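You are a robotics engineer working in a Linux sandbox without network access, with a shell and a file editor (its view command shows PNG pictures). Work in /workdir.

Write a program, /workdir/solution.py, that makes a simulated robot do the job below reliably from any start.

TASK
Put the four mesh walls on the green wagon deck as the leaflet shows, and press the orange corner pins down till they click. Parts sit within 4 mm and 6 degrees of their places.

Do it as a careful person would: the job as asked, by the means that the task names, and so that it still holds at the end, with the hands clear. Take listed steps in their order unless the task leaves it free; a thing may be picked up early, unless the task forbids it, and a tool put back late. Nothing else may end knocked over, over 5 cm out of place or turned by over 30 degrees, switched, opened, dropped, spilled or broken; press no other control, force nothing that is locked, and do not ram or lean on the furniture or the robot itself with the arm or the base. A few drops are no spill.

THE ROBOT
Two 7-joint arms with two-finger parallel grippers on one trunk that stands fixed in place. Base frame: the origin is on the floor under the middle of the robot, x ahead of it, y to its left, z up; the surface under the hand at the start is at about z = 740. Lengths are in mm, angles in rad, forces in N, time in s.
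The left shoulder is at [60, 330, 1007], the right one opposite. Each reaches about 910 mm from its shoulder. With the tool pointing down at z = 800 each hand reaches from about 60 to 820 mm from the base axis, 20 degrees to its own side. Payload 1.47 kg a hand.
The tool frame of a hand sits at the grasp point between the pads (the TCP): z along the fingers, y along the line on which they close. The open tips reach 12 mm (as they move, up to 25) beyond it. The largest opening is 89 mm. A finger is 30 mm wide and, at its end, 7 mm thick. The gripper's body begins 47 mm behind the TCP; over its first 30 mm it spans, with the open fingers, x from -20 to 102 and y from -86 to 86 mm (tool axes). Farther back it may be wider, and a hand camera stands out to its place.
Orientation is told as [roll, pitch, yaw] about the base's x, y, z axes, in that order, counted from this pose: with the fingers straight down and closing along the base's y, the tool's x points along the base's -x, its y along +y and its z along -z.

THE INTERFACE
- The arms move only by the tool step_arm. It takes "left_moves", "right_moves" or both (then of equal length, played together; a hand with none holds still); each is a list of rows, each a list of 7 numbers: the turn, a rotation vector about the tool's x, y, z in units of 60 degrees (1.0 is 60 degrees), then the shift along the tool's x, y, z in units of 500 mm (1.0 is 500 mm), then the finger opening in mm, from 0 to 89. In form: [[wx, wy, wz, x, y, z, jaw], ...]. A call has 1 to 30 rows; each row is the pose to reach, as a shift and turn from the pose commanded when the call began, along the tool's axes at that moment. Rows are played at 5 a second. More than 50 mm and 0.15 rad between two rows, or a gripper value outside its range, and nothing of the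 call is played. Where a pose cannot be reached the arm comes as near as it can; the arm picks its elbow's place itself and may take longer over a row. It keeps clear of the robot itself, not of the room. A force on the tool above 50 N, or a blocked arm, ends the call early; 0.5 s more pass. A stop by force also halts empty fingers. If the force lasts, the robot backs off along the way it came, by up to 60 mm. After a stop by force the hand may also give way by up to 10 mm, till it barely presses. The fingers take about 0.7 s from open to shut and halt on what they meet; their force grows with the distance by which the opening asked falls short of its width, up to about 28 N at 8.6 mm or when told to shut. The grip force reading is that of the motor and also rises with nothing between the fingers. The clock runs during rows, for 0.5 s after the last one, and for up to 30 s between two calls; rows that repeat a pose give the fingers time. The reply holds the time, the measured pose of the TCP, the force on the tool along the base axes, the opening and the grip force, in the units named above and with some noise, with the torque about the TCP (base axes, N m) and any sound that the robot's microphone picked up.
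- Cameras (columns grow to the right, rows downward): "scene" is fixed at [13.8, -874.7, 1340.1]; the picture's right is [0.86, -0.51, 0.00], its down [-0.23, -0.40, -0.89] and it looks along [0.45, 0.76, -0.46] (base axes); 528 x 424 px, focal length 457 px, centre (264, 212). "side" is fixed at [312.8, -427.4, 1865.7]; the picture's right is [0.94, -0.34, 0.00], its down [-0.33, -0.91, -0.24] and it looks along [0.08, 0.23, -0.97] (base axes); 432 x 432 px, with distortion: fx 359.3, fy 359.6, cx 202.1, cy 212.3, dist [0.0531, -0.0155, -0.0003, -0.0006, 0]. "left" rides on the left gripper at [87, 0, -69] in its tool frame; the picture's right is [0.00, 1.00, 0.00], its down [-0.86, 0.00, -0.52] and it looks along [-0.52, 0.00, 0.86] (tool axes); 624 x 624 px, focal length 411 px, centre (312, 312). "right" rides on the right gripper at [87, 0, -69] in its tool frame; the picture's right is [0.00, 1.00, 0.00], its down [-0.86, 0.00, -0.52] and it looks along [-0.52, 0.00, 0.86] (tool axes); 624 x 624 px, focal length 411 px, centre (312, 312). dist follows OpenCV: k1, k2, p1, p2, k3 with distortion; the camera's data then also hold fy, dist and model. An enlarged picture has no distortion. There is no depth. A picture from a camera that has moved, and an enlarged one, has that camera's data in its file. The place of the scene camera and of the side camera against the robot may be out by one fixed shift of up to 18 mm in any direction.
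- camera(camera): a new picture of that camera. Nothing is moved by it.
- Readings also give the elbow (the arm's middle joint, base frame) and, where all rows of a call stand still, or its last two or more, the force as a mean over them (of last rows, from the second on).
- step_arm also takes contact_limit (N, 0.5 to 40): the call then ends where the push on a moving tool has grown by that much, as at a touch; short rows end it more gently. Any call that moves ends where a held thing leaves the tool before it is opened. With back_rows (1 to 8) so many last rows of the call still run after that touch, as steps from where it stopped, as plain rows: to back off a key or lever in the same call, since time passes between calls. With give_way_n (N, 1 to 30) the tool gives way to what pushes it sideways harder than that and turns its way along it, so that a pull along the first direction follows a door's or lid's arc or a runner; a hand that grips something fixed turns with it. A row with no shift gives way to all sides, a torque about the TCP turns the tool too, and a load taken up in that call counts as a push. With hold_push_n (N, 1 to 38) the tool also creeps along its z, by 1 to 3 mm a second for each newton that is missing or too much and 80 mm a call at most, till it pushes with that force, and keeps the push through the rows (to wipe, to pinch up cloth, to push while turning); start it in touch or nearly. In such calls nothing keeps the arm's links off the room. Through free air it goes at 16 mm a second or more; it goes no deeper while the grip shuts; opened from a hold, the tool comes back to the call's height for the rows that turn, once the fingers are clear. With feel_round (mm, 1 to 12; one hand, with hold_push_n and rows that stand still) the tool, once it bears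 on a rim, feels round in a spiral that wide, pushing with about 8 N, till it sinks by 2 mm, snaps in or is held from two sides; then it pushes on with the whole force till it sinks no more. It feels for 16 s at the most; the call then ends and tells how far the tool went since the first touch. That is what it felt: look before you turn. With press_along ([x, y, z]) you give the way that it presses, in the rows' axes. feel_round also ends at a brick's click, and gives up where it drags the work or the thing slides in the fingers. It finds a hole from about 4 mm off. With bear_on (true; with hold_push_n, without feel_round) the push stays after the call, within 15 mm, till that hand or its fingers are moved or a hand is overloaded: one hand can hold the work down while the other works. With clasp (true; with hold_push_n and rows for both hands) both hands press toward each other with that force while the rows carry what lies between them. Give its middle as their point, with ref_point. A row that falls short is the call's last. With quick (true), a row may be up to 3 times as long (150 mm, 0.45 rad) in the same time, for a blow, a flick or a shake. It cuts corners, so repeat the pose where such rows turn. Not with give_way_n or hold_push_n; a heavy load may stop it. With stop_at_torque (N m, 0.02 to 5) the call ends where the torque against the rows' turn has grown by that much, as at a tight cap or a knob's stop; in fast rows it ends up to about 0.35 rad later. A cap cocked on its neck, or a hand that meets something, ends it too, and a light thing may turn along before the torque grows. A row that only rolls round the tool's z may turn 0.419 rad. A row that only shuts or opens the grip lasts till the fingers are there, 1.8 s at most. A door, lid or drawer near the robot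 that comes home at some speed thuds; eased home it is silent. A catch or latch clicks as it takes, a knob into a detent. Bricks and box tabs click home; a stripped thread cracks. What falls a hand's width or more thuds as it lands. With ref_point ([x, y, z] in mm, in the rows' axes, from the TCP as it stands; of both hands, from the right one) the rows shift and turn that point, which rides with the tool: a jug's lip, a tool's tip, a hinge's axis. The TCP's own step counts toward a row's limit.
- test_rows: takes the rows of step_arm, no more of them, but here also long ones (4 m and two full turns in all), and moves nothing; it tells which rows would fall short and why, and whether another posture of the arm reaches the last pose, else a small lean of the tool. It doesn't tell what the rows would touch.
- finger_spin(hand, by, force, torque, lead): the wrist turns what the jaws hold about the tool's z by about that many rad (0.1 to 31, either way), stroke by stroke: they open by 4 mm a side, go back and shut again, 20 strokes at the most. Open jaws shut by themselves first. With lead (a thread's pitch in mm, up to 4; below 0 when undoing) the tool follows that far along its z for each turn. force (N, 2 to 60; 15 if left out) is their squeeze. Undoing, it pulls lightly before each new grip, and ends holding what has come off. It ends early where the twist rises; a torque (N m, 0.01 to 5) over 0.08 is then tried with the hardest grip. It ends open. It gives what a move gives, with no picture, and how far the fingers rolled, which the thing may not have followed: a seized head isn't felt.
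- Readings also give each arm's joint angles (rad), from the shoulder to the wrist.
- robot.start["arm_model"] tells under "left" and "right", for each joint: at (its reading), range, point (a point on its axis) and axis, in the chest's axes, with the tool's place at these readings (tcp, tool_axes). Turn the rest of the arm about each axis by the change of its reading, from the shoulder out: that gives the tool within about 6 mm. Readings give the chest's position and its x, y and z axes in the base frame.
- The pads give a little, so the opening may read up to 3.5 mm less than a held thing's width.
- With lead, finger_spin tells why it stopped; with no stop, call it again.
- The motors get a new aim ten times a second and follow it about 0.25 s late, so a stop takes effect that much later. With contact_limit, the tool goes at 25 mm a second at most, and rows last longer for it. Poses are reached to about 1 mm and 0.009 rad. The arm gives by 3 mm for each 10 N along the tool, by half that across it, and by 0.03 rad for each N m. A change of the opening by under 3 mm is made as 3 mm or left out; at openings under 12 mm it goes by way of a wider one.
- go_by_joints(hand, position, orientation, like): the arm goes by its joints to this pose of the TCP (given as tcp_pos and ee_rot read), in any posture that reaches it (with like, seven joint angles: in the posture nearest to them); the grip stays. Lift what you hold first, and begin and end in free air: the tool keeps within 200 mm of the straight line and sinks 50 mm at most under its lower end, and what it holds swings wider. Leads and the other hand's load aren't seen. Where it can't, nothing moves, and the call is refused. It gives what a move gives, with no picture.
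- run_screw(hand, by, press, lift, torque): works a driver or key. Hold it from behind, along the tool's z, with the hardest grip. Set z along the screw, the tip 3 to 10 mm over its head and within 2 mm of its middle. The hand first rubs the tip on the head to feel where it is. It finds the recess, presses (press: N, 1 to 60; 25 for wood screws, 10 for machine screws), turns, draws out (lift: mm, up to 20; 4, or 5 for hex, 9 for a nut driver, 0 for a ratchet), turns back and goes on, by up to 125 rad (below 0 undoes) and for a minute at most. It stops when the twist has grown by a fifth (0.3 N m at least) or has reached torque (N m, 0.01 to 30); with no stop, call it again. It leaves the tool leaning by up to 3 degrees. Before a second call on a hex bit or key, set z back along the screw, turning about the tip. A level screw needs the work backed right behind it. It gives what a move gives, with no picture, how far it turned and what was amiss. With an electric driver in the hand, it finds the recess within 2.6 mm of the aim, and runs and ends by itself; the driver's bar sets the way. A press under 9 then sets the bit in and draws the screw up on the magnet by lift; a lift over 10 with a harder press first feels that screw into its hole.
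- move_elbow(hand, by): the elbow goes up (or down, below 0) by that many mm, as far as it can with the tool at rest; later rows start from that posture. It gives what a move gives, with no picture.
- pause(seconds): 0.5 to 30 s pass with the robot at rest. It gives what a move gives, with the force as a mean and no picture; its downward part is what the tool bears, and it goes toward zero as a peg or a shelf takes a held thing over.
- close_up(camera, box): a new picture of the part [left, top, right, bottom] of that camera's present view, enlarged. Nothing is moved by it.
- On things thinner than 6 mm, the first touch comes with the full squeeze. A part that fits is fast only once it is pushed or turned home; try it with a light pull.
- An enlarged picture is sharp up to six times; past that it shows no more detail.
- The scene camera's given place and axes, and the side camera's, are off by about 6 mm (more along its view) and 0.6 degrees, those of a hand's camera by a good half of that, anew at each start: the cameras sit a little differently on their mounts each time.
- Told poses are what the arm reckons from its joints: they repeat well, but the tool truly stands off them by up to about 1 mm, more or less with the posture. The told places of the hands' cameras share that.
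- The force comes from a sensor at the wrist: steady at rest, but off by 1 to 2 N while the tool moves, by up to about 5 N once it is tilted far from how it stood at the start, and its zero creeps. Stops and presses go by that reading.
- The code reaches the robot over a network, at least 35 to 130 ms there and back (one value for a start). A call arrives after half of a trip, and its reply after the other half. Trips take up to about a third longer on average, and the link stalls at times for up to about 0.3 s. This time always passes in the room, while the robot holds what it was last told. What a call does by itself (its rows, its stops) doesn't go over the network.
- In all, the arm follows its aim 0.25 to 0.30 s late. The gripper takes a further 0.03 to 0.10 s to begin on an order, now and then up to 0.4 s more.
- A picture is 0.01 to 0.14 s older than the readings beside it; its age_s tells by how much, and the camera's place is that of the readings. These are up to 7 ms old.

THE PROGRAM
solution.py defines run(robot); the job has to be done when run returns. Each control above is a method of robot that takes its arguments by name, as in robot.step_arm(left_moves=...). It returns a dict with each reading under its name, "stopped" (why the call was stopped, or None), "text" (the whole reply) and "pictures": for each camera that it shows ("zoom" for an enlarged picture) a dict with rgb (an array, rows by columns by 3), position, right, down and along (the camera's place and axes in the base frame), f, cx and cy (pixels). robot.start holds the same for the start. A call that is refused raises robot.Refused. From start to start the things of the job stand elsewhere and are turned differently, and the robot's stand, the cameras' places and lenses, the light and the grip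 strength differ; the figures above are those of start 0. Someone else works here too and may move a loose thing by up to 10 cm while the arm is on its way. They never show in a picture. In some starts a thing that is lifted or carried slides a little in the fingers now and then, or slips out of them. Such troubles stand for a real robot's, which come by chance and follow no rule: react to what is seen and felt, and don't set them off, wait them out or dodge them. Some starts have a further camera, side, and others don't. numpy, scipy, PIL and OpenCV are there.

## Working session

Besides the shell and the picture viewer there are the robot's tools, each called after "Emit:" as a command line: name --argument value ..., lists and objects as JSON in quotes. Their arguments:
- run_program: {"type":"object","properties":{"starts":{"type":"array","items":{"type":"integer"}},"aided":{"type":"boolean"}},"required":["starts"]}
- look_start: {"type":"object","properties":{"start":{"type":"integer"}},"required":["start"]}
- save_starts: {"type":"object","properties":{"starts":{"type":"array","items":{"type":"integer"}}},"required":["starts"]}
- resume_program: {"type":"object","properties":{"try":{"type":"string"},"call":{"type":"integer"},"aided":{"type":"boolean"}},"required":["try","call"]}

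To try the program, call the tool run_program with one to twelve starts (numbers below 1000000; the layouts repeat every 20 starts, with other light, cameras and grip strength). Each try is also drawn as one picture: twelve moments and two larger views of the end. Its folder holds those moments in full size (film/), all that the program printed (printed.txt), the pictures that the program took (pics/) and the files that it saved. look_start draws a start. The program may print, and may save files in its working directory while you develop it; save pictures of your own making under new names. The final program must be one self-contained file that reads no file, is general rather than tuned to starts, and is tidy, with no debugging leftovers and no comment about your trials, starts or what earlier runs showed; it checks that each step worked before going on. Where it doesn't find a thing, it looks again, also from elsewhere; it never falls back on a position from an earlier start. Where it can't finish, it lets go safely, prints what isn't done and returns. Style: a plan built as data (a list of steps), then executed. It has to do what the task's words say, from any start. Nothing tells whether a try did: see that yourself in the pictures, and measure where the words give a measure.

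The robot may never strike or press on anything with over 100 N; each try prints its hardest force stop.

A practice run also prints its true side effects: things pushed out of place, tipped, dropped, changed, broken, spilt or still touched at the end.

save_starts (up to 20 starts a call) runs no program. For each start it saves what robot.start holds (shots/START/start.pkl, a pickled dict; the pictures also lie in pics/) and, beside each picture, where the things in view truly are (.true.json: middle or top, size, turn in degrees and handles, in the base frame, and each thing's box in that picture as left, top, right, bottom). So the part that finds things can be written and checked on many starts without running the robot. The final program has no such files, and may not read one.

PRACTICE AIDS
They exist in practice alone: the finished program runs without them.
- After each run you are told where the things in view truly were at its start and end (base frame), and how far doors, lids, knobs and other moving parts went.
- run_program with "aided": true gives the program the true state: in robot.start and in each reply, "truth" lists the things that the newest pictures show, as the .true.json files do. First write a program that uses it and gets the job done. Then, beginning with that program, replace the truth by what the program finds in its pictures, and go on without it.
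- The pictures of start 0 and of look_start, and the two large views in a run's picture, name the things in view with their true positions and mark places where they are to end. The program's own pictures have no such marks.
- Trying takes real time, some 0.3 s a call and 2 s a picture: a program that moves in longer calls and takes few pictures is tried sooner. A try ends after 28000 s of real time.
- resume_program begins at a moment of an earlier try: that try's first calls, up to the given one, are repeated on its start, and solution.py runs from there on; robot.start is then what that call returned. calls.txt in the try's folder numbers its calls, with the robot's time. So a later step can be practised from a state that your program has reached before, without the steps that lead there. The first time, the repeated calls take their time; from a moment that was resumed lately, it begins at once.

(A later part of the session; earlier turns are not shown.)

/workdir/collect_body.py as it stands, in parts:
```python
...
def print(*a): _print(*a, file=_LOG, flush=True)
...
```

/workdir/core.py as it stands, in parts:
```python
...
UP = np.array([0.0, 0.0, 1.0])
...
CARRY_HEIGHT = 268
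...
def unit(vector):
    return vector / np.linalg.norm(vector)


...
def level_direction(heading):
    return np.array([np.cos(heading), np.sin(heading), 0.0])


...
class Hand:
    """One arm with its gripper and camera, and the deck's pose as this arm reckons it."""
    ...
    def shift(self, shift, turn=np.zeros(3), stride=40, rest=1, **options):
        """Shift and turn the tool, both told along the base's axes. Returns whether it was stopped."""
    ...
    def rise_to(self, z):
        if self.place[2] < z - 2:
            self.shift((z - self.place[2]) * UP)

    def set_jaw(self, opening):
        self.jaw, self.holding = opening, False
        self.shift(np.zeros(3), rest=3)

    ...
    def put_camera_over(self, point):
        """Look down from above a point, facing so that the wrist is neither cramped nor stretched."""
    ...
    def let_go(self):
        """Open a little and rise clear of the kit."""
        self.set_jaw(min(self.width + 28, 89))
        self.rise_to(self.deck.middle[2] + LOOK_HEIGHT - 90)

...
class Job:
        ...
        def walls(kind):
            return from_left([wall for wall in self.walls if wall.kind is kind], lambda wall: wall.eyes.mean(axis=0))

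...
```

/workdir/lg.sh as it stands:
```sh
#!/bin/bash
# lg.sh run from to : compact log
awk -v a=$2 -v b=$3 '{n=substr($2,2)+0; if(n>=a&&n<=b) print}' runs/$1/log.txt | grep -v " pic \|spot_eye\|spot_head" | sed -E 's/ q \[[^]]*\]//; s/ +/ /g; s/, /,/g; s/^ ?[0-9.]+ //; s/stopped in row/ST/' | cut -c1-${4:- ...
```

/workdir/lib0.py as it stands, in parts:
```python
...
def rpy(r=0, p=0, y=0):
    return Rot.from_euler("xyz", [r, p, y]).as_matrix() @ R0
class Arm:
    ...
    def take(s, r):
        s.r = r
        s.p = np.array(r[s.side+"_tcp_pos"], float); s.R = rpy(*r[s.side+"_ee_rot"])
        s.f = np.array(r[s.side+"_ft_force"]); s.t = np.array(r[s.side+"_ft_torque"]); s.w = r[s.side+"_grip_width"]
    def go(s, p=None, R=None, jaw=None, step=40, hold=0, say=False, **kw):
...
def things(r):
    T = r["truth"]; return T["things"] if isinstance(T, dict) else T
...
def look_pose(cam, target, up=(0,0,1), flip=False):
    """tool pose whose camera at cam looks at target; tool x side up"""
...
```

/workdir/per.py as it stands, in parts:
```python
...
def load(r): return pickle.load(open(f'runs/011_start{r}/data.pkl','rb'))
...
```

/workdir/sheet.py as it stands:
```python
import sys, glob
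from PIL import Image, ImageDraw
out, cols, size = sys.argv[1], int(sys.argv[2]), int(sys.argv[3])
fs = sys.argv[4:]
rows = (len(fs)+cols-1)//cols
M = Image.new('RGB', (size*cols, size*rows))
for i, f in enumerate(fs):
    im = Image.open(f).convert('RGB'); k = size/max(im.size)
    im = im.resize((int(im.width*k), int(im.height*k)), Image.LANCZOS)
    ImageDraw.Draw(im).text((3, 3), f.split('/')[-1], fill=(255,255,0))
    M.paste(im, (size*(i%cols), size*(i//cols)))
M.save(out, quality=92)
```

Emit:
run_program --starts '[41,42,43,45,48,49,50,52,53,57,58,59]'

```text
start 41: the program ran to its end; ended at 508 s after 367 calls; force stops 0; side effects: none; picture: runs/017_start41/film.png
truly, at the start (base frame, mm): short mesh end middle [419.0, 185.0, 811.0], turned 0.0 degrees; long mesh side middle [601.0, 120.0, 811.0], turned -90.0 degrees; short mesh end middle [419.0, -385.0, 811.0], turned 0.0 degrees; long mesh side middle [601.0, -320.0, 811.0], turned -90.0 degrees; corner pin middle [358.0, 265.0, 819.0], turned -90.0 degrees; corner pin middle [448.0, 265.0, 819.0], turned -90.0 degrees; corner pin middle [358.0, -465.0, 819.0], turned -90.0 degrees; corner pin middle [448.0, -465.0, 819.0], turned -90.0 degrees; wagon deck middle [424.0, -100.0, 762.0], turned -90.0 degrees; wagon bed kit board middle [453.0, -100.0, 768.0], turned -90.0 degrees
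truly, at the end (base frame, mm): short mesh end middle [424.0, 100.0, 813.0], turned 0.0 degrees; long mesh side middle [309.0, -100.0, 813.0], turned -90.0 degrees; short mesh end middle [424.0, -299.0, 813.0], turned 0.0 degrees; long mesh side middle [539.0, -100.0, 813.0], turned -90.0 degrees; corner pin middle [309.0, 100.0, 827.0], turned -89.0 degrees; corner pin middle [539.0, 100.0, 827.0], turned -90.0 degrees; corner pin middle [309.0, -300.0, 827.0], turned -90.0 degrees; corner pin middle [539.0, -300.0, 828.0], turned -90.0 degrees
The wagon bed is assembled.

start 42: the program ran to its end; ended at 577 s after 418 calls; force stops 0; side effects: none; picture: runs/017_start42/film.png
truly, at the start (base frame, mm): short mesh end middle [369.0, 285.0, 811.0], turned 0.0 degrees; long mesh side middle [551.0, 220.0, 811.0], turned -90.0 degrees; short mesh end middle [369.0, -285.0, 811.0], turned 0.0 degrees; long mesh side middle [551.0, -220.0, 811.0], turned -90.0 degrees; corner pin middle [308.0, 365.0, 819.0], turned -90.0 degrees; corner pin middle [398.0, 365.0, 819.0], turned -90.0 degrees; corner pin middle [308.0, -365.0, 819.0], turned -90.0 degrees; corner pin middle [398.0, -365.0, 819.0], turned -90.0 degrees; wagon deck middle [374.0, 0.0, 762.0], turned -90.0 degrees; wagon bed kit board middle [403.0, 0.0, 768.0], turned -90.0 degrees
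truly, at the end (base frame, mm): short mesh end middle [374.0, 201.0, 813.0], turned 0.0 degrees; long mesh side middle [259.0, 1.0, 813.0], turned -90.0 degrees; short mesh end middle [374.0, -199.0, 813.0], turned 0.0 degrees; long mesh side middle [489.0, 0.0, 813.0], turned -90.0 degrees; corner pin middle [259.0, 200.0, 827.0], turned -90.0 degrees; corner pin middle [489.0, 200.0, 827.0], turned -90.0 degrees; corner pin middle [259.0, -200.0, 828.0], turned -91.0 degrees; corner pin middle [489.0, -200.0, 828.0], turned -90.0 degrees
The wagon bed is assembled.

start 43: the program ran to its end; ended at 545 s after 408 calls; force stops 0; side effects: none; picture: runs/017_start43/film.png
truly, at the start (base frame, mm): short mesh end middle [369.0, 235.0, 811.0], turned 0.0 degrees; long mesh side middle [551.0, 170.0, 811.0], turned -90.0 degrees; short mesh end middle [369.0, -335.0, 811.0], turned 0.0 degrees; long mesh side middle [551.0, -270.0, 811.0], turned -90.0 degrees; corner pin middle [308.0, 315.0, 819.0], turned -90.0 degrees; corner pin middle [398.0, 315.0, 819.0], turned -90.0 degrees; corner pin middle [308.0, -415.0, 819.0], turned -90.0 degrees; corner pin middle [398.0, -415.0, 819.0], turned -90.0 degrees; wagon deck middle [374.0, -50.0, 762.0], turned -90.0 degrees; wagon bed kit board middle [403.0, -50.0, 768.0], turned -90.0 degrees
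truly, at the end (base frame, mm): short mesh end middle [374.0, 150.0, 813.0], turned 0.0 degrees; long mesh side middle [259.0, -50.0, 813.0], turned -90.0 degrees; short mesh end middle [374.0, -250.0, 813.0], turned 0.0 degrees; long mesh side middle [489.0, -49.0, 813.0], turned -90.0 degrees; corner pin middle [259.0, 150.0, 828.0], turned -90.0 degrees; corner pin middle [489.0, 150.0, 828.0], turned -90.0 degrees; corner pin middle [259.0, -250.0, 827.0], turned -90.0 degrees; corner pin middle [489.0, -250.0, 827.0], turned -90.0 degrees
The wagon bed is assembled.

start 45: the program ran to its end; ended at 538 s after 389 calls; force stops 0; side effects: none; picture: runs/017_start45/film.png
truly, at the start (base frame, mm): short mesh end middle [419.0, 385.0, 811.0], turned 0.0 degrees; long mesh side middle [601.0, 320.0, 811.0], turned -90.0 degrees; short mesh end middle [419.0, -185.0, 811.0], turned 0.0 degrees; long mesh side middle [601.0, -120.0, 811.0], turned -90.0 degrees; corner pin middle [358.0, 465.0, 819.0], turned -90.0 degrees; corner pin middle [448.0, 465.0, 819.0], turned -90.0 degrees; corner pin middle [358.0, -265.0, 819.0], turned -90.0 degrees; corner pin middle [448.0, -265.0, 819.0], turned -90.0 degrees; wagon deck middle [424.0, 100.0, 762.0], turned -90.0 degrees; wagon bed kit board middle [453.0, 100.0, 768.0], turned -90.0 degrees
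truly, at the end (base frame, mm): short mesh end middle [424.0, 300.0, 813.0], turned 0.0 degrees; long mesh side middle [539.0, 101.0, 813.0], turned -90.0 degrees; short mesh end middle [424.0, -100.0, 813.0], turned 0.0 degrees; long mesh side middle [309.0, 101.0, 813.0], turned -90.0 degrees; corner pin middle [309.0, 300.0, 828.0], turned -90.0 degrees; corner pin middle [539.0, 300.0, 827.0], turned -90.0 degrees; corner pin middle [309.0, -100.0, 827.0], turned -90.0 degrees; corner pin middle [539.0, -100.0, 827.0], turned -90.0 degrees
the right short end: it slipped out of the fingers
The wagon bed is assembled.

start 48: the program ran to its end; ended at 568 s after 387 calls; force stops 0; side effects: none; picture: runs/017_start48/film.png
truly, at the start (base frame, mm): short mesh end middle [419.0, 285.0, 811.0], turned 0.0 degrees; long mesh side middle [601.0, 220.0, 811.0], turned -90.0 degrees; short mesh end middle [419.0, -285.0, 811.0], turned 0.0 degrees; long mesh side middle [601.0, -220.0, 811.0], turned -90.0 degrees; corner pin middle [358.0, 365.0, 819.0], turned -90.0 degrees; corner pin middle [448.0, 365.0, 819.0], turned -90.0 degrees; corner pin middle [358.0, -365.0, 819.0], turned -90.0 degrees; corner pin middle [448.0, -365.0, 819.0], turned -90.0 degrees; wagon deck middle [424.0, 0.0, 762.0], turned -90.0 degrees; wagon bed kit board middle [453.0, 0.0, 768.0], turned -90.0 degrees
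truly, at the end (base frame, mm): short mesh end middle [424.0, 200.0, 813.0], turned 0.0 degrees; long mesh side middle [539.0, 0.0, 814.0], turned -90.0 degrees; short mesh end middle [425.0, -200.0, 813.0], turned 0.0 degrees; long mesh side middle [309.0, 0.0, 813.0], turned -90.0 degrees; corner pin middle [309.0, 200.0, 827.0], turned -90.0 degrees; corner pin middle [539.0, 200.0, 827.0], turned -90.0 degrees; corner pin middle [309.0, -200.0, 827.0], turned -90.0 degrees; corner pin middle [539.0, -200.0, 827.0], turned -90.0 degrees
The wagon bed is assembled.

start 49: the program ran to its end; ended at 694 s after 537 calls; force stops 0; side effects: none; picture: runs/017_start49/film.png
truly, at the start (base frame, mm): short mesh end middle [369.0, 185.0, 811.0], turned 0.0 degrees; long mesh side middle [551.0, 120.0, 811.0], turned -90.0 degrees; short mesh end middle [369.0, -385.0, 811.0], turned 0.0 degrees; long mesh side middle [551.0, -320.0, 811.0], turned -90.0 degrees; corner pin middle [308.0, 265.0, 819.0], turned -90.0 degrees; corner pin middle [398.0, 265.0, 819.0], turned -90.0 degrees; corner pin middle [308.0, -465.0, 819.0], turned -90.0 degrees; corner pin middle [398.0, -465.0, 819.0], turned -90.0 degrees; wagon deck middle [374.0, -100.0, 762.0], turned -90.0 degrees; wagon bed kit board middle [403.0, -100.0, 768.0], turned -90.0 degrees
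truly, at the end (base frame, mm): short mesh end middle [374.0, 100.0, 813.0], turned 0.0 degrees; long mesh side middle [260.0, -100.0, 813.0], turned -90.0 degrees; short mesh end middle [374.0, -300.0, 813.0], turned 0.0 degrees; long mesh side middle [489.0, -100.0, 813.0], turned -90.0 degrees; corner pin middle [259.0, 100.0, 827.0], turned -89.0 degrees; corner pin middle [489.0, 100.0, 827.0], turned -89.0 degrees; corner pin middle [259.0, -300.0, 827.0], turned -90.0 degrees; corner pin middle [489.0, -300.0, 827.0], turned -90.0 degrees
Not done: the far left pin.

start 50: the program ran to its end; ended at 547 s after 413 calls; force stops 0; side effects: none; picture: runs/017_start50/film.png
truly, at the start (base frame, mm): short mesh end middle [369.0, 385.0, 811.0], turned 0.0 degrees; long mesh side middle [551.0, 320.0, 811.0], turned -90.0 degrees; short mesh end middle [369.0, -185.0, 811.0], turned 0.0 degrees; long mesh side middle [551.0, -120.0, 811.0], turned -90.0 degrees; corner pin middle [308.0, 465.0, 819.0], turned -90.0 degrees; corner pin middle [398.0, 465.0, 819.0], turned -90.0 degrees; corner pin middle [308.0, -265.0, 819.0], turned -90.0 degrees; corner pin middle [398.0, -265.0, 819.0], turned -90.0 degrees; wagon deck middle [374.0, 100.0, 762.0], turned -90.0 degrees; wagon bed kit board middle [403.0, 100.0, 768.0], turned -90.0 degrees
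truly, at the end (base frame, mm): short mesh end middle [374.0, 300.0, 813.0], turned 0.0 degrees; long mesh side middle [489.0, 100.0, 814.0], turned -90.0 degrees; short mesh end middle [374.0, -100.0, 813.0], turned 0.0 degrees; long mesh side middle [259.0, 100.0, 813.0], turned -90.0 degrees; corner pin middle [259.0, 300.0, 827.0], turned -90.0 degrees; corner pin middle [489.0, 300.0, 827.0], turned -91.0 degrees; corner pin middle [259.0, -100.0, 827.0], turned -90.0 degrees; corner pin middle [489.0, -100.0, 827.0], turned -90.0 degrees
The wagon bed is assembled.

start 52: the program ran to its end; ended at 536 s after 376 calls; force stops 0; side effects: none; picture: runs/017_start52/film.png
truly, at the start (base frame, mm): short mesh end middle [369.0, 335.0, 811.0], turned 0.0 degrees; long mesh side middle [551.0, 270.0, 811.0], turned -90.0 degrees; short mesh end middle [369.0, -235.0, 811.0], turned 0.0 degrees; long mesh side middle [551.0, -170.0, 811.0], turned -90.0 degrees; corner pin middle [308.0, 415.0, 819.0], turned -90.0 degrees; corner pin middle [398.0, 415.0, 819.0], turned -90.0 degrees; corner pin middle [308.0, -315.0, 819.0], turned -90.0 degrees; corner pin middle [398.0, -315.0, 819.0], turned -90.0 degrees; wagon deck middle [374.0, 50.0, 762.0], turned -90.0 degrees; wagon bed kit board middle [403.0, 50.0, 768.0], turned -90.0 degrees
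truly, at the end (base frame, mm): short mesh end middle [374.0, 250.0, 813.0], turned 0.0 degrees; long mesh side middle [489.0, 50.0, 814.0], turned -90.0 degrees; short mesh end middle [374.0, -150.0, 813.0], turned 0.0 degrees; long mesh side middle [259.0, 50.0, 813.0], turned -90.0 degrees; corner pin middle [259.0, 250.0, 827.0], turned -90.0 degrees; corner pin middle [489.0, 250.0, 827.0], turned -90.0 degrees; corner pin middle [259.0, -150.0, 827.0], turned -90.0 degrees; corner pin middle [489.0, -150.0, 827.0], turned -78.0 degrees
The wagon bed is assembled.

start 53: the program ran to its end; ended at 548 s after 394 calls; force stops 0; side effects: none; picture: runs/017_start53/film.png
truly, at the start (base frame, mm): short mesh end middle [369.0, 335.0, 811.0], turned 0.0 degrees; long mesh side middle [551.0, 270.0, 811.0], turned -90.0 degrees; short mesh end middle [369.0, -235.0, 811.0], turned 0.0 degrees; long mesh side middle [551.0, -170.0, 811.0], turned -90.0 degrees; corner pin middle [308.0, 415.0, 819.0], turned -90.0 degrees; corner pin middle [398.0, 415.0, 819.0], turned -90.0 degrees; corner pin middle [308.0, -315.0, 819.0], turned -90.0 degrees; corner pin middle [398.0, -315.0, 819.0], turned -90.0 degrees; wagon deck middle [374.0, 50.0, 762.0], turned -90.0 degrees; wagon bed kit board middle [403.0, 50.0, 768.0], turned -90.0 degrees
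truly, at the end (base frame, mm): short mesh end middle [374.0, 250.0, 813.0], turned 0.0 degrees; long mesh side middle [489.0, 50.0, 814.0], turned -90.0 degrees; short mesh end middle [374.0, -150.0, 813.0], turned 0.0 degrees; long mesh side middle [259.0, 50.0, 813.0], turned -90.0 degrees; corner pin middle [259.0, 250.0, 827.0], turned -90.0 degrees; corner pin middle [489.0, 250.0, 827.0], turned -90.0 degrees; corner pin middle [259.0, -150.0, 827.0], turned -98.0 degrees; corner pin middle [489.0, -150.0, 827.0], turned -90.0 degrees
the near long side: it slipped out of the fingers
The wagon bed is assembled.

start 57: the program ran to its end; ended at 529 s after 381 calls; force stops 0; side effects: none; picture: runs/017_start57/film.png
truly, at the start (base frame, mm): short mesh end middle [419.0, 335.0, 811.0], turned 0.0 degrees; long mesh side middle [601.0, 270.0, 811.0], turned -90.0 degrees; short mesh end middle [419.0, -235.0, 811.0], turned 0.0 degrees; long mesh side middle [601.0, -170.0, 811.0], turned -90.0 degrees; corner pin middle [358.0, 415.0, 819.0], turned -90.0 degrees; corner pin middle [448.0, 415.0, 819.0], turned -90.0 degrees; corner pin middle [358.0, -315.0, 819.0], turned -90.0 degrees; corner pin middle [448.0, -315.0, 819.0], turned -90.0 degrees; wagon deck middle [424.0, 50.0, 762.0], turned -90.0 degrees; wagon bed kit board middle [453.0, 50.0, 768.0], turned -90.0 degrees
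truly, at the end (base frame, mm): short mesh end middle [424.0, 250.0, 813.0], turned 0.0 degrees; long mesh side middle [539.0, 50.0, 813.0], turned -90.0 degrees; short mesh end middle [424.0, -150.0, 813.0], turned 0.0 degrees; long mesh side middle [309.0, 50.0, 813.0], turned -90.0 degrees; corner pin middle [309.0, 250.0, 827.0], turned -90.0 degrees; corner pin middle [539.0, 250.0, 827.0], turned -90.0 degrees; corner pin middle [309.0, -150.0, 827.0], turned -89.0 degrees; corner pin middle [539.0, -150.0, 827.0], turned -90.0 degrees
The wagon bed is assembled.

start 58: the program ran to its end; ended at 534 s after 382 calls; force stops 0; side effects: none; picture: runs/017_start58/film.png
truly, at the start (base frame, mm): short mesh end middle [369.0, 235.0, 811.0], turned 0.0 degrees; long mesh side middle [551.0, 170.0, 811.0], turned -90.0 degrees; short mesh end middle [369.0, -335.0, 811.0], turned 0.0 degrees; long mesh side middle [551.0, -270.0, 811.0], turned -90.0 degrees; corner pin middle [308.0, 315.0, 819.0], turned -90.0 degrees; corner pin middle [398.0, 315.0, 819.0], turned -90.0 degrees; corner pin middle [308.0, -415.0, 819.0], turned -90.0 degrees; corner pin middle [398.0, -415.0, 819.0], turned -90.0 degrees; wagon deck middle [374.0, -50.0, 762.0], turned -90.0 degrees; wagon bed kit board middle [403.0, -50.0, 768.0], turned -90.0 degrees
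truly, at the end (base frame, mm): short mesh end middle [374.0, 150.0, 813.0], turned 0.0 degrees; long mesh side middle [259.0, -50.0, 813.0], turned -90.0 degrees; short mesh end middle [375.0, -250.0, 813.0], turned 0.0 degrees; long mesh side middle [489.0, -50.0, 814.0], turned -90.0 degrees; corner pin middle [259.0, 150.0, 828.0], turned -90.0 degrees; corner pin middle [489.0, 150.0, 827.0], turned -90.0 degrees; corner pin middle [259.0, -250.0, 827.0], turned -90.0 degrees; corner pin middle [489.0, -250.0, 827.0], turned -90.0 degrees
The wagon bed is assembled.

start 59: the program ran to its end; ended at 426 s after 313 calls; force stops 0; side effects: none; picture: runs/017_start59/film.png
truly, at the start (base frame, mm): short mesh end middle [369.0, 335.0, 811.0], turned 0.0 degrees; long mesh side middle [551.0, 270.0, 811.0], turned -90.0 degrees; short mesh end middle [369.0, -235.0, 811.0], turned 0.0 degrees; long mesh side middle [551.0, -170.0, 811.0], turned -90.0 degrees; corner pin middle [308.0, 415.0, 819.0], turned -90.0 degrees; corner pin middle [398.0, 415.0, 819.0], turned -90.0 degrees; corner pin middle [308.0, -315.0, 819.0], turned -90.0 degrees; corner pin middle [398.0, -315.0, 819.0], turned -90.0 degrees; wagon deck middle [374.0, 50.0, 762.0], turned -90.0 degrees; wagon bed kit board middle [403.0, 50.0, 768.0], turned -90.0 degrees
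truly, at the end (base frame, mm): short mesh end middle [374.0, 250.0, 813.0], turned 0.0 degrees; long mesh side middle [523.0, 270.0, 814.0], turned -90.0 degrees; short mesh end middle [375.0, -150.0, 813.0], turned 0.0 degrees; long mesh side middle [259.0, 50.0, 813.0], turned -90.0 degrees; corner pin middle [308.0, 415.0, 819.0], turned -90.0 degrees; corner pin middle [398.0, 415.0, 819.0], turned -90.0 degrees; corner pin middle [308.0, -315.0, 819.0], turned -90.0 degrees; corner pin middle [398.0, -315.0, 819.0], turned -90.0 degrees
the far long side: it slipped out of the fingers
the far long side: the fingers met something on the way down
the far long side: the fingers met something on the way down
the far long side: the fingers met something on the way down
the far long side: the fingers met something on the way down
the far long side: the fingers met something on the way down
the far long side: the fingers met something on the way down
the far long side: the fingers met something on the way down
Not done: the far long side, the near left pin, the far left pin, the near right pin, the far right pin.
```

```bash
cd /workdir; grep "STEP\|press_pin" runs/017_start49/log.txt | cut -c1-170 | tail -14; grep -c "heard" runs/017_start4*/log.txt; grep -h -B3 "held thing" runs/017_start{45,53,59}/log.txt | cut -c1-200; grep "STEP\|sight_wall" runs/017_start59/log.txt | tail -10 | cut -c1-200
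```

```text
 373.5 #271 STEP the near left pin
 423.7 #313 press_pin (., ., [258.53, 98.54, 958.93], [259.42, 99.47, 873.35], [[-0.0, 1.0, -0.0], [1.0, 0.0, 0.0], [0.0, 0.0, -1.0]]) -> True
 432.6 #320 STEP the far left pin
 481.2 #359 press_pin (., ., [489.09, 100.61, 960.47], [489.42, 99.83, 873.35], [[-0.0, 1.0, -0.0], [1.0, 0.0, 0.0], [0.0, 0.0, -1.0]]) -> True
 495.6 #372 press_pin (., ., [488.46, 100.79, 899.94], [489.42, 99.83, 873.35], [[-0.0, 1.0, -0.0], [1.0, 0.0, 0.0], [0.0, 0.0, -1.0]]) -> False
 509.9 #385 press_pin (., ., [488.76, 99.47, 894.61], [489.42, 99.83, 873.35], [[-0.0, 1.0, -0.0], [1.0, 0.0, 0.0], [0.0, 0.0, -1.0]]) -> False
 523.2 #397 press_pin (., ., [488.62, 99.36, 895.07], [489.42, 99.83, 873.35], [[-0.0, 1.0, -0.0], [1.0, 0.0, 0.0], [0.0, 0.0, -1.0]]) -> False
 537.6 #410 press_pin (., ., [488.78, 99.42, 895.55], [489.42, 99.83, 873.35], [[-0.0, 1.0, -0.0], [1.0, 0.0, 0.0], [0.0, 0.0, -1.0]]) -> False
 550.7 #422 press_pin (., ., [488.64, 99.38, 895.32], [489.42, 99.83, 873.35], [[-0.0, 1.0, -0.0], [1.0, 0.0, 0.0], [0.0, 0.0, -1.0]]) -> False
 567.0 #437 press_pin (., ., [488.65, 98.96, 893.74], [489.42, 99.83, 873.35], [[-0.0, 1.0, -0.0], [1.0, 0.0, 0.0], [0.0, 0.0, -1.0]]) -> False
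 572.9 #440 STEP the near right pin
 623.9 #481 press_pin (., ., [259.16, -300.17, 957.81], [259.43, -300.5, 871.8], [[-0.0, -1.0, 0.0], [-1.0, 0.0, 0.0], [-0.0, 0.0, -1.0]]) -> True
 632.1 #488 STEP the far right pin
 684.5 #530 press_pin (., ., [490.16, -299.48, 958.39], [489.43, -301.01, 871.8], [[-0.0, -1.0, 0.0], [-1.0, 0.0, 0.0], [-0.0, 0.0, -1.0]]) -> True
runs/017_start41/log.txt:4
runs/017_start42/log.txt:4
runs/017_start43/log.txt:4
runs/017_start45/log.txt:4
runs/017_start48/log.txt:4
runs/017_start49/log.txt:4
 135.4 #87        step r [ 418.6 -185.4  857.1] [-0.004, 0.005, -3.14] F [0.1, -0.1, 0.5] T [-0.01, 0.02, -0.01] w 11.6 q [-0.9, -0.4, 1.3, 2.5, 0.6, 0.8, -0.0] 
 137.2 #88        step r [ 419.  -185.5  887.4] [-0.004, 0.005, -3.138] F [0.1, 0.0, -2.5] T [-0.02, 0.01, 0.0] w 11.6 q [-0.9, -0.5, 1.2, 2.4, 0.6, 1.0, -0.1] 
 137.2 #88 take (., [418.82, -185.73, 857.26], [[1.0, 0.0, -0.0], [0.0, -1.0, -0.0], [-0.0, 0.0, -1.0]], 12) -> None
 138.6 #89        step r [ 419.  -185.7 1022.8] [-0.005, 0.008, -3.14] F [0.2, -0.2, -0.1] T [0.02, 0.02, -0.01] w 0.0 q [-0.8, -0.6, 0.9, 2.2, 0.5, 1.4, -0.1] stopped in row 4 (right hand): the held 
--
 243.6 #164        step r [ 550.9 -171.4  855.9] [0.0, 0.002, -1.569] F [-0.1, 0.1, -0.3] T [-0.02, -0.02, -0.08] w 11.6 q [-0.8, 0.7, 1.3, 2.0, -0.8, 1.1, -0.7] 
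 245.4 #165        step r [ 550.6 -171.7  885.7] [0.0, 0.002, -1.567] F [0.1, 0.0, -4.2] T [-0.03, 0.0, -0.01] w 11.6 q [-0.8, 0.7, 1.3, 1.9, -0.7, 1.1, -0.8] 
 245.4 #165 take (., [551.12, -171.22, 855.88], [[0.0, 1.0, -0.0], [1.0, -0.0, -0.0], [-0.0, 0.0, -1.0]], 12) -> None
 247.1 #166        step r [ 551.4 -170.3 1040.1] [-0.002, -0.004, -1.567] F [0.0, 0.3, -0.2] T [-0.03, -0.02, -0.01] w 0.0 q [-0.8, 0.6, 1.5, 1.6, -0.6, 1.5, -0.9] stopped in row 5 (right hand): the h
--
 191.6 #126        step l [550.6 269.5 856.1] [-0.002, 0.0, 1.571] F [-0.3, 0.2, 0.1] T [-0.02, -0.05, 0.0] w 11.3 q [-0.6, 0.3, 0.8, 2.1, -0.3, 0.8, -1.2] 
 193.4 #127        step l [550.6 269.3 886.4] [0.0, 0.0, 1.571] F [-0.1, 0.3, -4.4] T [-0.04, -0.04, -0.01] w 11.3 q [-0.7, 0.3, 0.8, 2.1, -0.2, 0.9, -1.3] 
 193.4 #127 take (., [550.5, 269.82, 855.87], [[-0.0, -1.0, -0.0], [-1.0, 0.0, -0.0], [0.0, 0.0, -1.0]], 12) -> None
 194.8 #128        step l [ 551.2  270.  1040.1] [-0.003, -0.002, 1.571] F [-0.3, 0.3, -0.1] T [-0.03, -0.05, 0.01] w 0.0 q [-0.7, 0.1, 0.9, 1.8, -0.1, 1.3, -1.4] stopped in row 5 (left hand): the hel
 221.4 #157 sight_wall (., ., ., [[495.35, 465.84, 872.07], [495.35, 65.84, 872.07]]) -> [[492.39, 469.42, 864.07], [492.02, 70.05, 862.47]]
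 243.1 #174 sight_wall (., ., ., [[492.39, 469.42, 864.07], [492.02, 70.05, 862.47]]) -> [[492.33, 469.17, 865.66], [491.52, 69.86, 862.01]]
 264.1 #193 sight_wall (., ., ., [[492.33, 469.17, 865.66], [491.52, 69.86, 862.01]]) -> [[492.48, 469.11, 864.37], [492.14, 69.92, 863.81]]
 283.5 #210 sight_wall (., ., ., [[492.48, 469.11, 864.37], [492.14, 69.92, 863.81]]) -> [[492.29, 469.24, 864.43], [492.15, 69.73, 862.21]]
 306.8 #229 sight_wall (., ., ., [[492.29, 469.24, 864.43], [492.15, 69.73, 862.21]]) -> [[491.99, 469.41, 865.63], [491.08, 69.95, 865.78]]
 327.0 #248 sight_wall (., ., ., [[491.99, 469.41, 865.63], [491.08, 69.95, 865.78]]) -> [[492.23, 469.32, 862.16], [491.13, 70.03, 864.81]]
 349.3 #267 sight_wall (., ., ., [[492.23, 469.32, 862.16], [491.13, 70.03, 864.81]]) -> [[492.01, 469.47, 864.99], [491.28, 69.94, 861.72]]
 364.9 #276 STEP the near long side
 373.0 #284 sight_wall (., ., ., [[551.45, 34.02, 872.07], [551.45, -365.98, 872.07]]) -> [[552.14, 30.3, 869.42], [552.04, -370.13, 870.14]]
 419.8 #311 sight_wall (., ., ., [[260.13, -149.54, 871.48], [259.63, 250.46, 871.48]]) -> [[260.85, -149.18, 874.6], [259.98, 250.66, 870.67]]
```

```bash
cd /workdir && N=$(grep "STEP the far left pin" runs/017_start49/log.txt | sed -E 's/.*#([0-9]+).*/\1/'); ./lg.sh 017_start49 $((N+20)) $((N+70)) 150
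```

```text
#340 step l [ 489.9 101. 1003.8] [0.0,-0.004,-1.567] F [0.5,-0.3,0.3] T [0.05,0.05,-0.02] w 48.0 
#341 step l [ 458.3 36.6 1051.2] [-0.001,0.3,-1.573] F [-0.4,-0.4,0.2] T [0.04,-0.08,-0.02] w 88.8 
#343 step l [ 488.1 46. 1052.4] [-0.005,0.302,-2.096] F [-0.2,-0.6,0.4] T [0.07,-0.03,0.0] w 88.8 
#344 pinpoint (.,[489.42,99.83,953.35],[1.0,0.0,0.0],.) -> [489.09,100.61,951.47]
#345 step l [ 489.7 99.3 1051.8] [0.005,-0.005,-1.574] F [0.5,-0.3,0.1] T [0.05,0.06,-0.01] w 0.0 
#346 step l [489.6 100.1 996.7] [0.0,0.005,-1.567] F [0.3,-0.2,0.2] T [0.03,0.02,-0.01] w 0.0 
#347 step l [489.7 100.2 982.1] [0.002,0.005,-1.566] F [0.5,-0.3,0.2] T [0.04,0.07,-0.01] w 0.0 ST 5 (left hand): the force on the tool changed 
#348 step l [490.4 100.3 979. ] [0.003,0.003,-1.567] F [0.3,-0.5,5.1] T [0.07,0.01,0.0] w 0.0 
#349 step l [490.5 99.5 975.2] [0.009,0.002,-1.568] F [0.5,-0.3,8.6] T [0.02,-0.01,-0.01] w 0.0 
#350 step l [491.6 99.2 974.1] [0.005,-0.003,-1.567] F [0.9,-0.2,16.3] T [0.07,0.02,-0.01] w 0.0 
#351 step l [489.5 99.9 967.1] [0.002,-0.005,-1.567] F [0.6,-0.5,14.9] T [0.04,-0.01,-0.01] w 0.0 
#352 step l [490. 99.2 961.7] [0.004,-0.005,-1.567] F [0.8,-0.4,15.1] T [0.04,0.01,-0.01] w 0.0 
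#353 step l [489.1 99.6 955. ] [0.004,-0.003,-1.567] F [0.7,-0.3,15.3] T [0.02,-0.01,-0.01] w 0.0 
#354 step l [489. 99.9 949.2] [0.004,-0.002,-1.567] F [0.9,-0.5,14.8] T [0.05,0.02,0.0] w 0.0 
#355 step l [489.8 99.2 943.9] [0.004,-0.004,-1.567] F [0.9,-0.4,15.1] T [0.03,0.02,-0.01] w 0.0 
#356 step l [489.3 100.2 937.2] [0.004,-0.002,-1.567] F [0.9,-0.7,15.0] T [0.06,0.0,-0.01] w 0.0 
#357 step l [489.2 100.4 930.8] [0.004,-0.002,-1.567] F [1.0,-0.4,14.8] T [0.01,-0.01,0.01] w 0.0 
#358 step l [489.9 99.8 925. ] [0.004,-0.002,-1.567] F [0.8,-0.5,14.9] T [0.02,-0.02,0.0] w 0.0 
#359 step l [490.1 99.6 919.3] [0.005,-0.004,-1.567] F [1.2,-1.3,15.4] T [0.02,0.02,-0.01] w 0.0 heard: snap
#359 press_pin (.,.,[489.09,100.61,960.47],[489.42,99.83,873.35],[[-0.0,1.0,-0.0],[1.0,0.0,0.0],[0.0,0.0,-1.0]]) -> True
#360 step l [ 487.4 101. 1010.7] [-0.012,0.009,-1.567] F [0.7,-0.1,0.2] T [0.03,0.08,0.0] w 0.0 
#361 step l [ 459.2 35.8 1001.2] [0.0,0.297,-1.571] F [-0.8,-0.1,-0.1] T [0.01,-0.12,-0.04] w 88.8 
#363 step l [ 489. 45.6 1002.3] [-0.004,0.302,-2.093] F [-0.2,-0.3,0.4] T [0.04,-0.03,-0.02] w 88.8 
#364 pinpoint (.,[489.42,99.83,886.3],[1.0,0.0,0.0],.) -> [488.46,100.79,890.94]
#365 step l [ 489.6 101. 1002.4] [0.002,-0.005,-1.573] F [0.4,-0.4,0.2] T [0.06,0.05,0.0] w 0.0 
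#366 step l [489. 99.2 935.7] [0.0,0.004,-1.573] F [0.3,-0.2,0.5] T [0.03,0.03,0.0] w 0.0 
#367 step l [489. 99.3 935.8] [0.002,0.004,-1.573] F [0.3,-0.1,0.6] T [0.03,0.02,-0.01] w 0.0 
#368 step l [489.7 99.9 919.3] [0.002,0.003,-1.565] F [0.3,-0.3,0.7] T [0.04,0.02,0.0] w 0.0 ST 5 (left hand): the force on the tool changed 
#369 step l [490.5 99.6 919.2] [0.005,0.001,-1.564] F [-0.2,0.4,11.1] T [0.04,0.11,-0.01] w 0.0 
#370 step l [490.7 99. 917.7] [0.005,0.0,-1.564] F [-3.3,0.7,19.7] T [0.11,0.19,-0.02] w 0.0 
#371 step l [490.8 99. 917.7] [0.007,0.0,-1.566] F [-6.6,1.9,31.7] T [0.16,0.29,-0.05] w 0.0 
#372 step l [490.7 99.2 917.6] [0.01,-0.004,-1.569] F [-4.2,-0.1,41.3] T [0.09,0.25,-0.05] w 0.0 
#372 press_pin (.,.,[488.46,100.79,899.94],[489.42,99.83,873.35],[[-0.0,1.0,-0.0],[1.0,0.0,0.0],[0.0,0.0,-1.0]]) -> False
#373 step l [486.1 100.7 995.9] [-0.014,0.011,-1.567] F [0.1,-0.4,0.1] T [0.06,0.0,-0.01] w 0.0 
#374 step l [ 459. 36.7 1001. ] [-0.003,0.295,-1.574] F [-0.1,-0.3,0.4] T [0.03,-0.04,-0.01] w 88.8 
#376 step l [ 488.3 45.5 1002.4] [0.0,0.3,-2.094] F [-0.1,-0.6,0.4] T [0.07,-0.02,0.01] w 88.8 
#377 pinpoint (.,[489.42,99.83,884.6],[1.0,0.0,0.0],.) -> [488.76,99.47,885.61]
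#378 step l [ 489.3 99.7 1002. ] [0.0,-0.002,-1.571] F [0.5,-0.4,0.1] T [0.05,0.06,-0.01] w 0.0 
#379 step l [489.6 101. 930.7] [0.002,0.002,-1.572] F [0.4,-0.6,0.2] T [0.1,0.02,-0.01] w 0.0 
#380 step l [490. 99.7 930.8] [0.003,0.002,-1.572] F [0.2,-0.3,0.0] T [0.04,0.01,0.0] w 0.0 
#381 step l [489.2 99.6 917.9] [0.003,0.002,-1.572] F [0.5,-0.3,1.1] T [0.03,0.07,-0.02] w 0.0 ST 5 (left hand): the force on the tool changed 
#382 step l [489.9 99.5 917.8] [0.003,0.0,-1.572] F [-4.9,1.4,13.3] T [0.07,0.15,-0.02] w 0.0 
#383 step l [489.9 99.6 917.7] [0.011,-0.003,-1.573] F [-5.8,1.1,24.5] T [0.04,0.14,-0.04] w 0.0 
#384 step l [489.8 99.7 917.6] [0.012,-0.009,-1.571] F [-4.4,0.5,34.4] T [0.04,0.11,-0.08] w 0.0 
#385 step l [490. 99.6 917.5] [0.007,-0.002,-1.57] F [-5.6,2.0,45.4] T [0.07,0.11,-0.09] w 0.0 
#385 press_pin (.,.,[488.76,99.47,894.61],[489.42,99.83,873.35],[[-0.0,1.0,-0.0],[1.0,0.0,0.0],[0.0,0.0,-1.0]]) -> False
#386 step l [485.4 100.8 994.1] [-0.016,0.009,-1.571] F [0.3,-0.3,0.1] T [0.05,0.02,-0.02] w 0.0 
#387 step l [ 459. 35.7 1001.7] [-0.005,0.302,-1.572] F [-0.5,-0.3,0.1] T [0.05,-0.1,-0.04] w 88.8 
#389 step l [ 489.2 46.1 1001. ] [-0.002,0.301,-2.094] F [0.0,-0.8,0.5] T [0.08,-0.03,0.0] w 88.8 
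#390 pinpoint (.,[489.42,99.83,884.5],[1.0,0.0,0.0],.) -> [488.62,99.36,886.07]
```

```bash
cd /workdir
cat > exp1.py <<'E'
np.set_printoptions(suppress=True, precision=2, linewidth=200)
def run(robot):
    A={1:Arm(robot,"left"),-1:Arm(robot,"right")}
    for s in (1,-1):
        a=A[s]
        a.go(a.p+[0,0,1080-a.p[2]])
        r = robot.go_by_joints(hand=a.side, position=[380,s*520,1100], orientation=[0,0,float(np.pi)], like=[-0.5,-.4,0,2.1,0,1.43,-0.5])
        a.take(r); a.cp,a.cR=np.array([380,s*520,1100.]),rpy(0,0,np.pi)
    a,b=A[1],A[-1]
    print({k:[j["range"] for j in v["joints"]] if "joints" in v else list(v) for k,v in robot.start.get("arm_model",{}).items()})
    out=[]
    p,R=look_pose(np.array([420,-250,1170.]),[420,150,1170.])
    b.go([420,-400,1200]); b.go(p,R,hold=1); print(b.p-p)
    for yaw,j in ((np.pi,40),(np.pi/2,40),(np.pi/2,89)):
        a.go([420,150,1080],rpy(0,0,yaw),jaw=j,hold=3)
        out.append((j,a.w,a.p,a.R,robot.camera(camera="right")["pictures"]["right"]))
    pickle.dump(out,open("g.pkl","wb"))
    b.go([380,-520,1100],rpy(0,0,np.pi))
    a.go([640,60,1060],rpy(0,0,np.pi),jaw=89,hold=1)
    r=robot.camera(camera="left")
    for t in things(r): print(t)
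E
cat lib0.py exp1.py > solution.py; python3 - <<'E'
import pickle,numpy as np
s=pickle.load(open('shots/0/start.pkl','rb')); m=s['arm_model']['left']
print(m.keys() if isinstance(m,dict) else type(m)); print([j['range'] for j in m['joints']])
E
```

```text
dict_keys(['at', 'range', 'point', 'axis', 'slides', 'tcp', 'tool_axes'])Traceback (most recent call last):
  File "<stdin>", line 3, in <module>
KeyError: 'joints'
```

Emit:
resume_program --try "runs/014_start14" --call 168 --aided true

```text
start 14: the program ran to its end; ended at 258 s after 15 calls; force stops 0; side effects: none; picture: runs/018_start14/film.png
truly, at the start (base frame, mm): short mesh end middle [469.0, 335.0, 811.0], turned 0.0 degrees; long mesh side middle [651.0, 270.0, 811.0], turned -90.0 degrees; short mesh end middle [469.0, -235.0, 811.0], turned 0.0 degrees; long mesh side middle [651.0, -170.0, 811.0], turned -90.0 degrees; corner pin middle [408.0, 415.0, 819.0], turned -90.0 degrees; corner pin middle [498.0, 415.0, 819.0], turned -90.0 degrees; corner pin middle [408.0, -315.0, 819.0], turned -90.0 degrees; corner pin middle [498.0, -315.0, 819.0], turned -90.0 degrees; wagon deck middle [474.0, 50.0, 762.0], turned -90.0 degrees; wagon bed kit board middle [503.0, 50.0, 768.0], turned -90.0 degrees
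truly, at the end (base frame, mm): short mesh end middle [474.0, 250.0, 813.0], turned 0.0 degrees; long mesh side middle [626.0, 59.0, 807.0], turned -91.0 degrees; short mesh end middle [474.0, -150.0, 813.0], turned 0.0 degrees; long mesh side middle [657.0, -170.0, 812.0], turned -90.0 degrees; corner pin middle [408.0, 415.0, 819.0], turned -90.0 degrees; corner pin middle [498.0, 415.0, 819.0], turned -90.0 degrees; corner pin middle [408.0, -315.0, 819.0], turned -90.0 degrees; corner pin middle [498.0, -315.0, 819.0], turned -90.0 degrees; wagon deck middle [474.0, 50.0, 762.0], turned -90.0 degrees; wagon bed kit board middle [503.0, 50.0, 768.0], turned -90.0 degrees; wagon bed leaflet middle [960.0, 20.0, 873.0], turned -78.0 degrees
{'left': ['at', 'range', 'point', 'axis', 'slides', 'tcp', 'tool_axes'], 'right': ['at', 'range', 'point', 'axis', 'slides', 'tcp', 'tool_axes']}
[ 0.5   0.15 -0.13]
{'name': 'short mesh end', 'centre': [474.0, 250.0, 813.0], 'size': [245.0, 15.0, 117.0], 'yaw': 0.0, 'tilt': 0, 'foot_top_z': [755.0, 872.0]}
{'name': 'long mesh side', 'centre': [626.0, 59.0, 807.0], 'size': [415.0, 15.0, 117.0], 'yaw': -91.0, 'tilt': 23, 'foot_top_z': [750.0, 863.0]}
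{'name': 'short mesh end', 'centre': [474.0, -150.0, 813.0], 'size': [245.0, 15.0, 117.0], 'yaw': 0.0, 'tilt': 0, 'foot_top_z': [755.0, 872.0]}
{'name': 'long mesh side', 'centre': [657.0, -170.0, 812.0], 'size': [415.0, 15.0, 117.0], 'yaw': -90.0, 'tilt': 6, 'foot_top_z': [753.0, 871.0]}
{'name': 'corner pin', 'centre': [408.0, 415.0, 819.0], 'size': [20.0, 20.0, 134.0], 'yaw': -90.0, 'tilt': 0, 'foot_top_z': [752.0, 885.0]}
{'name': 'corner pin', 'centre': [498.0, 415.0, 819.0], 'size': [20.0, 20.0, 134.0], 'yaw': -90.0, 'tilt': 0, 'foot_top_z': [752.0, 885.0]}
{'name': 'corner pin', 'centre': [408.0, -315.0, 819.0], 'size': [20.0, 20.0, 134.0], 'yaw': -90.0, 'tilt': 0, 'foot_top_z': [752.0, 885.0]}
{'name': 'corner pin', 'centre': [498.0, -315.0, 819.0], 'size': [20.0, 20.0, 134.0], 'yaw': -90.0, 'tilt': 0, 'foot_top_z': [752.0, 885.0]}
{'name': 'wagon deck', 'centre': [474.0, 50.0, 762.0], 'size': [420.0, 250.0, 20.0], 'yaw': -90.0, 'tilt': 0, 'foot_top_z': [752.0, 772.0]}
{'name': 'wagon bed kit board', 'centre': [503.0, 50.0, 768.0], 'size': [860.0, 330.0, 57.0], 'yaw': -90.0, 'tilt': 0, 'foot_top_z': [740.0, 797.0]}
{'name': 'wagon bed leaflet', 'centre': [960.0, 20.0, 873.0], 'size': [420.0, 193.0, 265.0], 'yaw': -78.0, 'tilt': 0, 'foot_top_z': [740.0, 1005.0]}
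```

```bash
cd /workdir && python3 - <<'E'
import pickle, numpy as np, cv2
from PIL import Image
s=pickle.load(open('shots/0/start.pkl','rb')); print(np.round(s['arm_model']['left']['range'],2).tolist(), np.round(s['arm_model']['right']['range'],2).tolist())
g=pickle.load(open('runs/018_start14/g.pkl','rb'))
for i,(jaw,w,tcp,R,p) in enumerate(g):
    im=cv2.resize(np.asarray(p['rgb']).astype('uint8'),None,fx=2,fy=2,interpolation=cv2.INTER_CUBIC)
    def pr(P):
        d=np.array(P)-p['position']; z=d@p['along']; return int(2*(p['cx']+p['f']*(d@p['right'])/z)),int(2*(p['cy']+p['f']*(d@p['down'])/z))
    ax=0 if i==0 else 1
    for u in range(-100,141,20):
        for z in range(20,-261,-20):
            v=np.zeros(3); v[ax]=u; v[2]=z
            cv2.circle(im,pr(tcp+R@v),2 if (u%100 or z%100) else 4,(255,0,0),-1)
    Image.fromarray(im[200:1000,300:950]).save(f'v/g{i}.png')
E
python3 sheet.py v/g.png 3 640 v/g0.png v/g1.png v/g2.png
```

```text
[[-3.05, 3.05], [-2.02, 2.06], [-3.05, 3.05], [-0.05, 3.16], [-3.05, 3.05], [-1.66, 3.11], [-3.05, 3.05]] [[-3.05, 3.05], [-2.02, 2.06], [-3.05, 3.05], [-0.05, 3.16], [-3.05, 3.05], [-1.66, 3.11], [-3.05, 3.05]]
```

View /workdir/v/g.png

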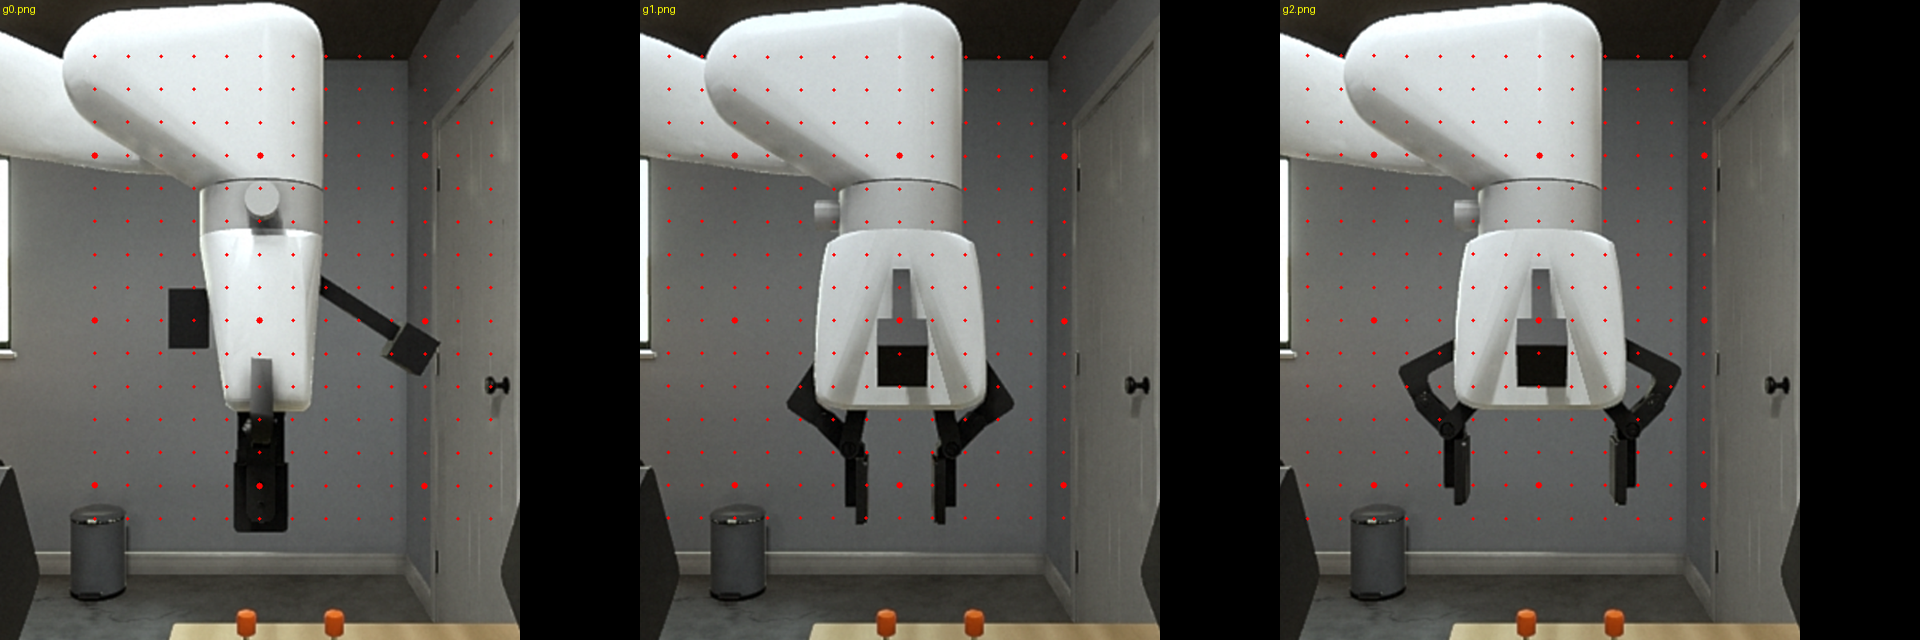

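```bash
cd /workdir
cat > drops.py <<'E'


# ======== practice only: drop a wall on purpose and record how it lands ========
class _Done(Exception): pass
_S = {}
_co3 = Job.carry_out
def _co4(self, step):
    _S["job"], _S["step"] = self, step; _S["n"] = _S.get("n", -1) + 1
    return _co3(self, step)
Job.carry_out = _co4
_carry = Hand.carry_over
def _carry2(self, point, axes):
    rng = _S["rng"]
    if _S["n"] != _S["which"]: return _carry(self, point, axes)
    job, step = _S["job"], _S["step"]
    if _S["mode"] < 0.7:
        a = rng.uniform(0, 2*np.pi)
        self.shift(rng.uniform(70, 130) * UP + rng.uniform(2, 4.5) * level_direction(a), rng.normal(0, 0.004, 3))
    else:
        self.rise_to(self.deck.middle[2] + CARRY_HEIGHT)
        self.shift(np.append((point - self.place)[:2] * rng.uniform(0.15, 1.0), 0))
    where = self.place.copy()
    self.set_jaw(16); self.holding = False
    self.let_go()
    call = _N[0]
    line = unit((step.part.eyes[1] - step.part.eyes[0]) * [1, 1, 0]); side = np.cross(UP, line); span = step.part.kind.eye_span
    pics = []
    for a in (-0.5, -0.17, 0.17, 0.5):
        for b in (-130, 0, 130):
            self.put_camera_over(np.append((where + a * (span + 60) * line + b * side)[:2], self.deck.middle[2] + 200))
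            r = self.robot.camera(camera=self.name); pics.append((a, b, r["pictures"][self.name]))
            T = r["truth"]; T = T["things"] if isinstance(T, dict) else T
            if a == -0.17 and b == 0: truth = T
    _pk.dump(dict(call=call, where=where, mode=_S["mode"], text=step.text, hand=self.name, mount=self.mount, deck=(self.deck.middle, self.deck.yaw), pics=pics, truth=truth,
                  index=job.walls.index(step.part), walls=[(w.kind.name, w.eyes) for w in job.walls], pins=[p.head for p in job.pins]), open("drop.pkl", "wb"))
    print(step.text, "mode %.2f" % _S["mode"], "call", call, [(t["centre"], t["yaw"], t["tilt"]) for t in truth if t["tilt"]])
    raise _Done
Hand.carry_over = _carry2
_run2 = run
def run(robot):
    rng = _S["rng"] = np.random.default_rng(int(np.asarray(robot.start["pictures"]["scene"]["rgb"]).sum()))
    _S["which"], _S["mode"] = rng.integers(4), rng.random()
    try: _run2(robot)
    except _Done: pass
E
cat core.py devtail.py drops.py > solution.py
```

```text
(no output)
```

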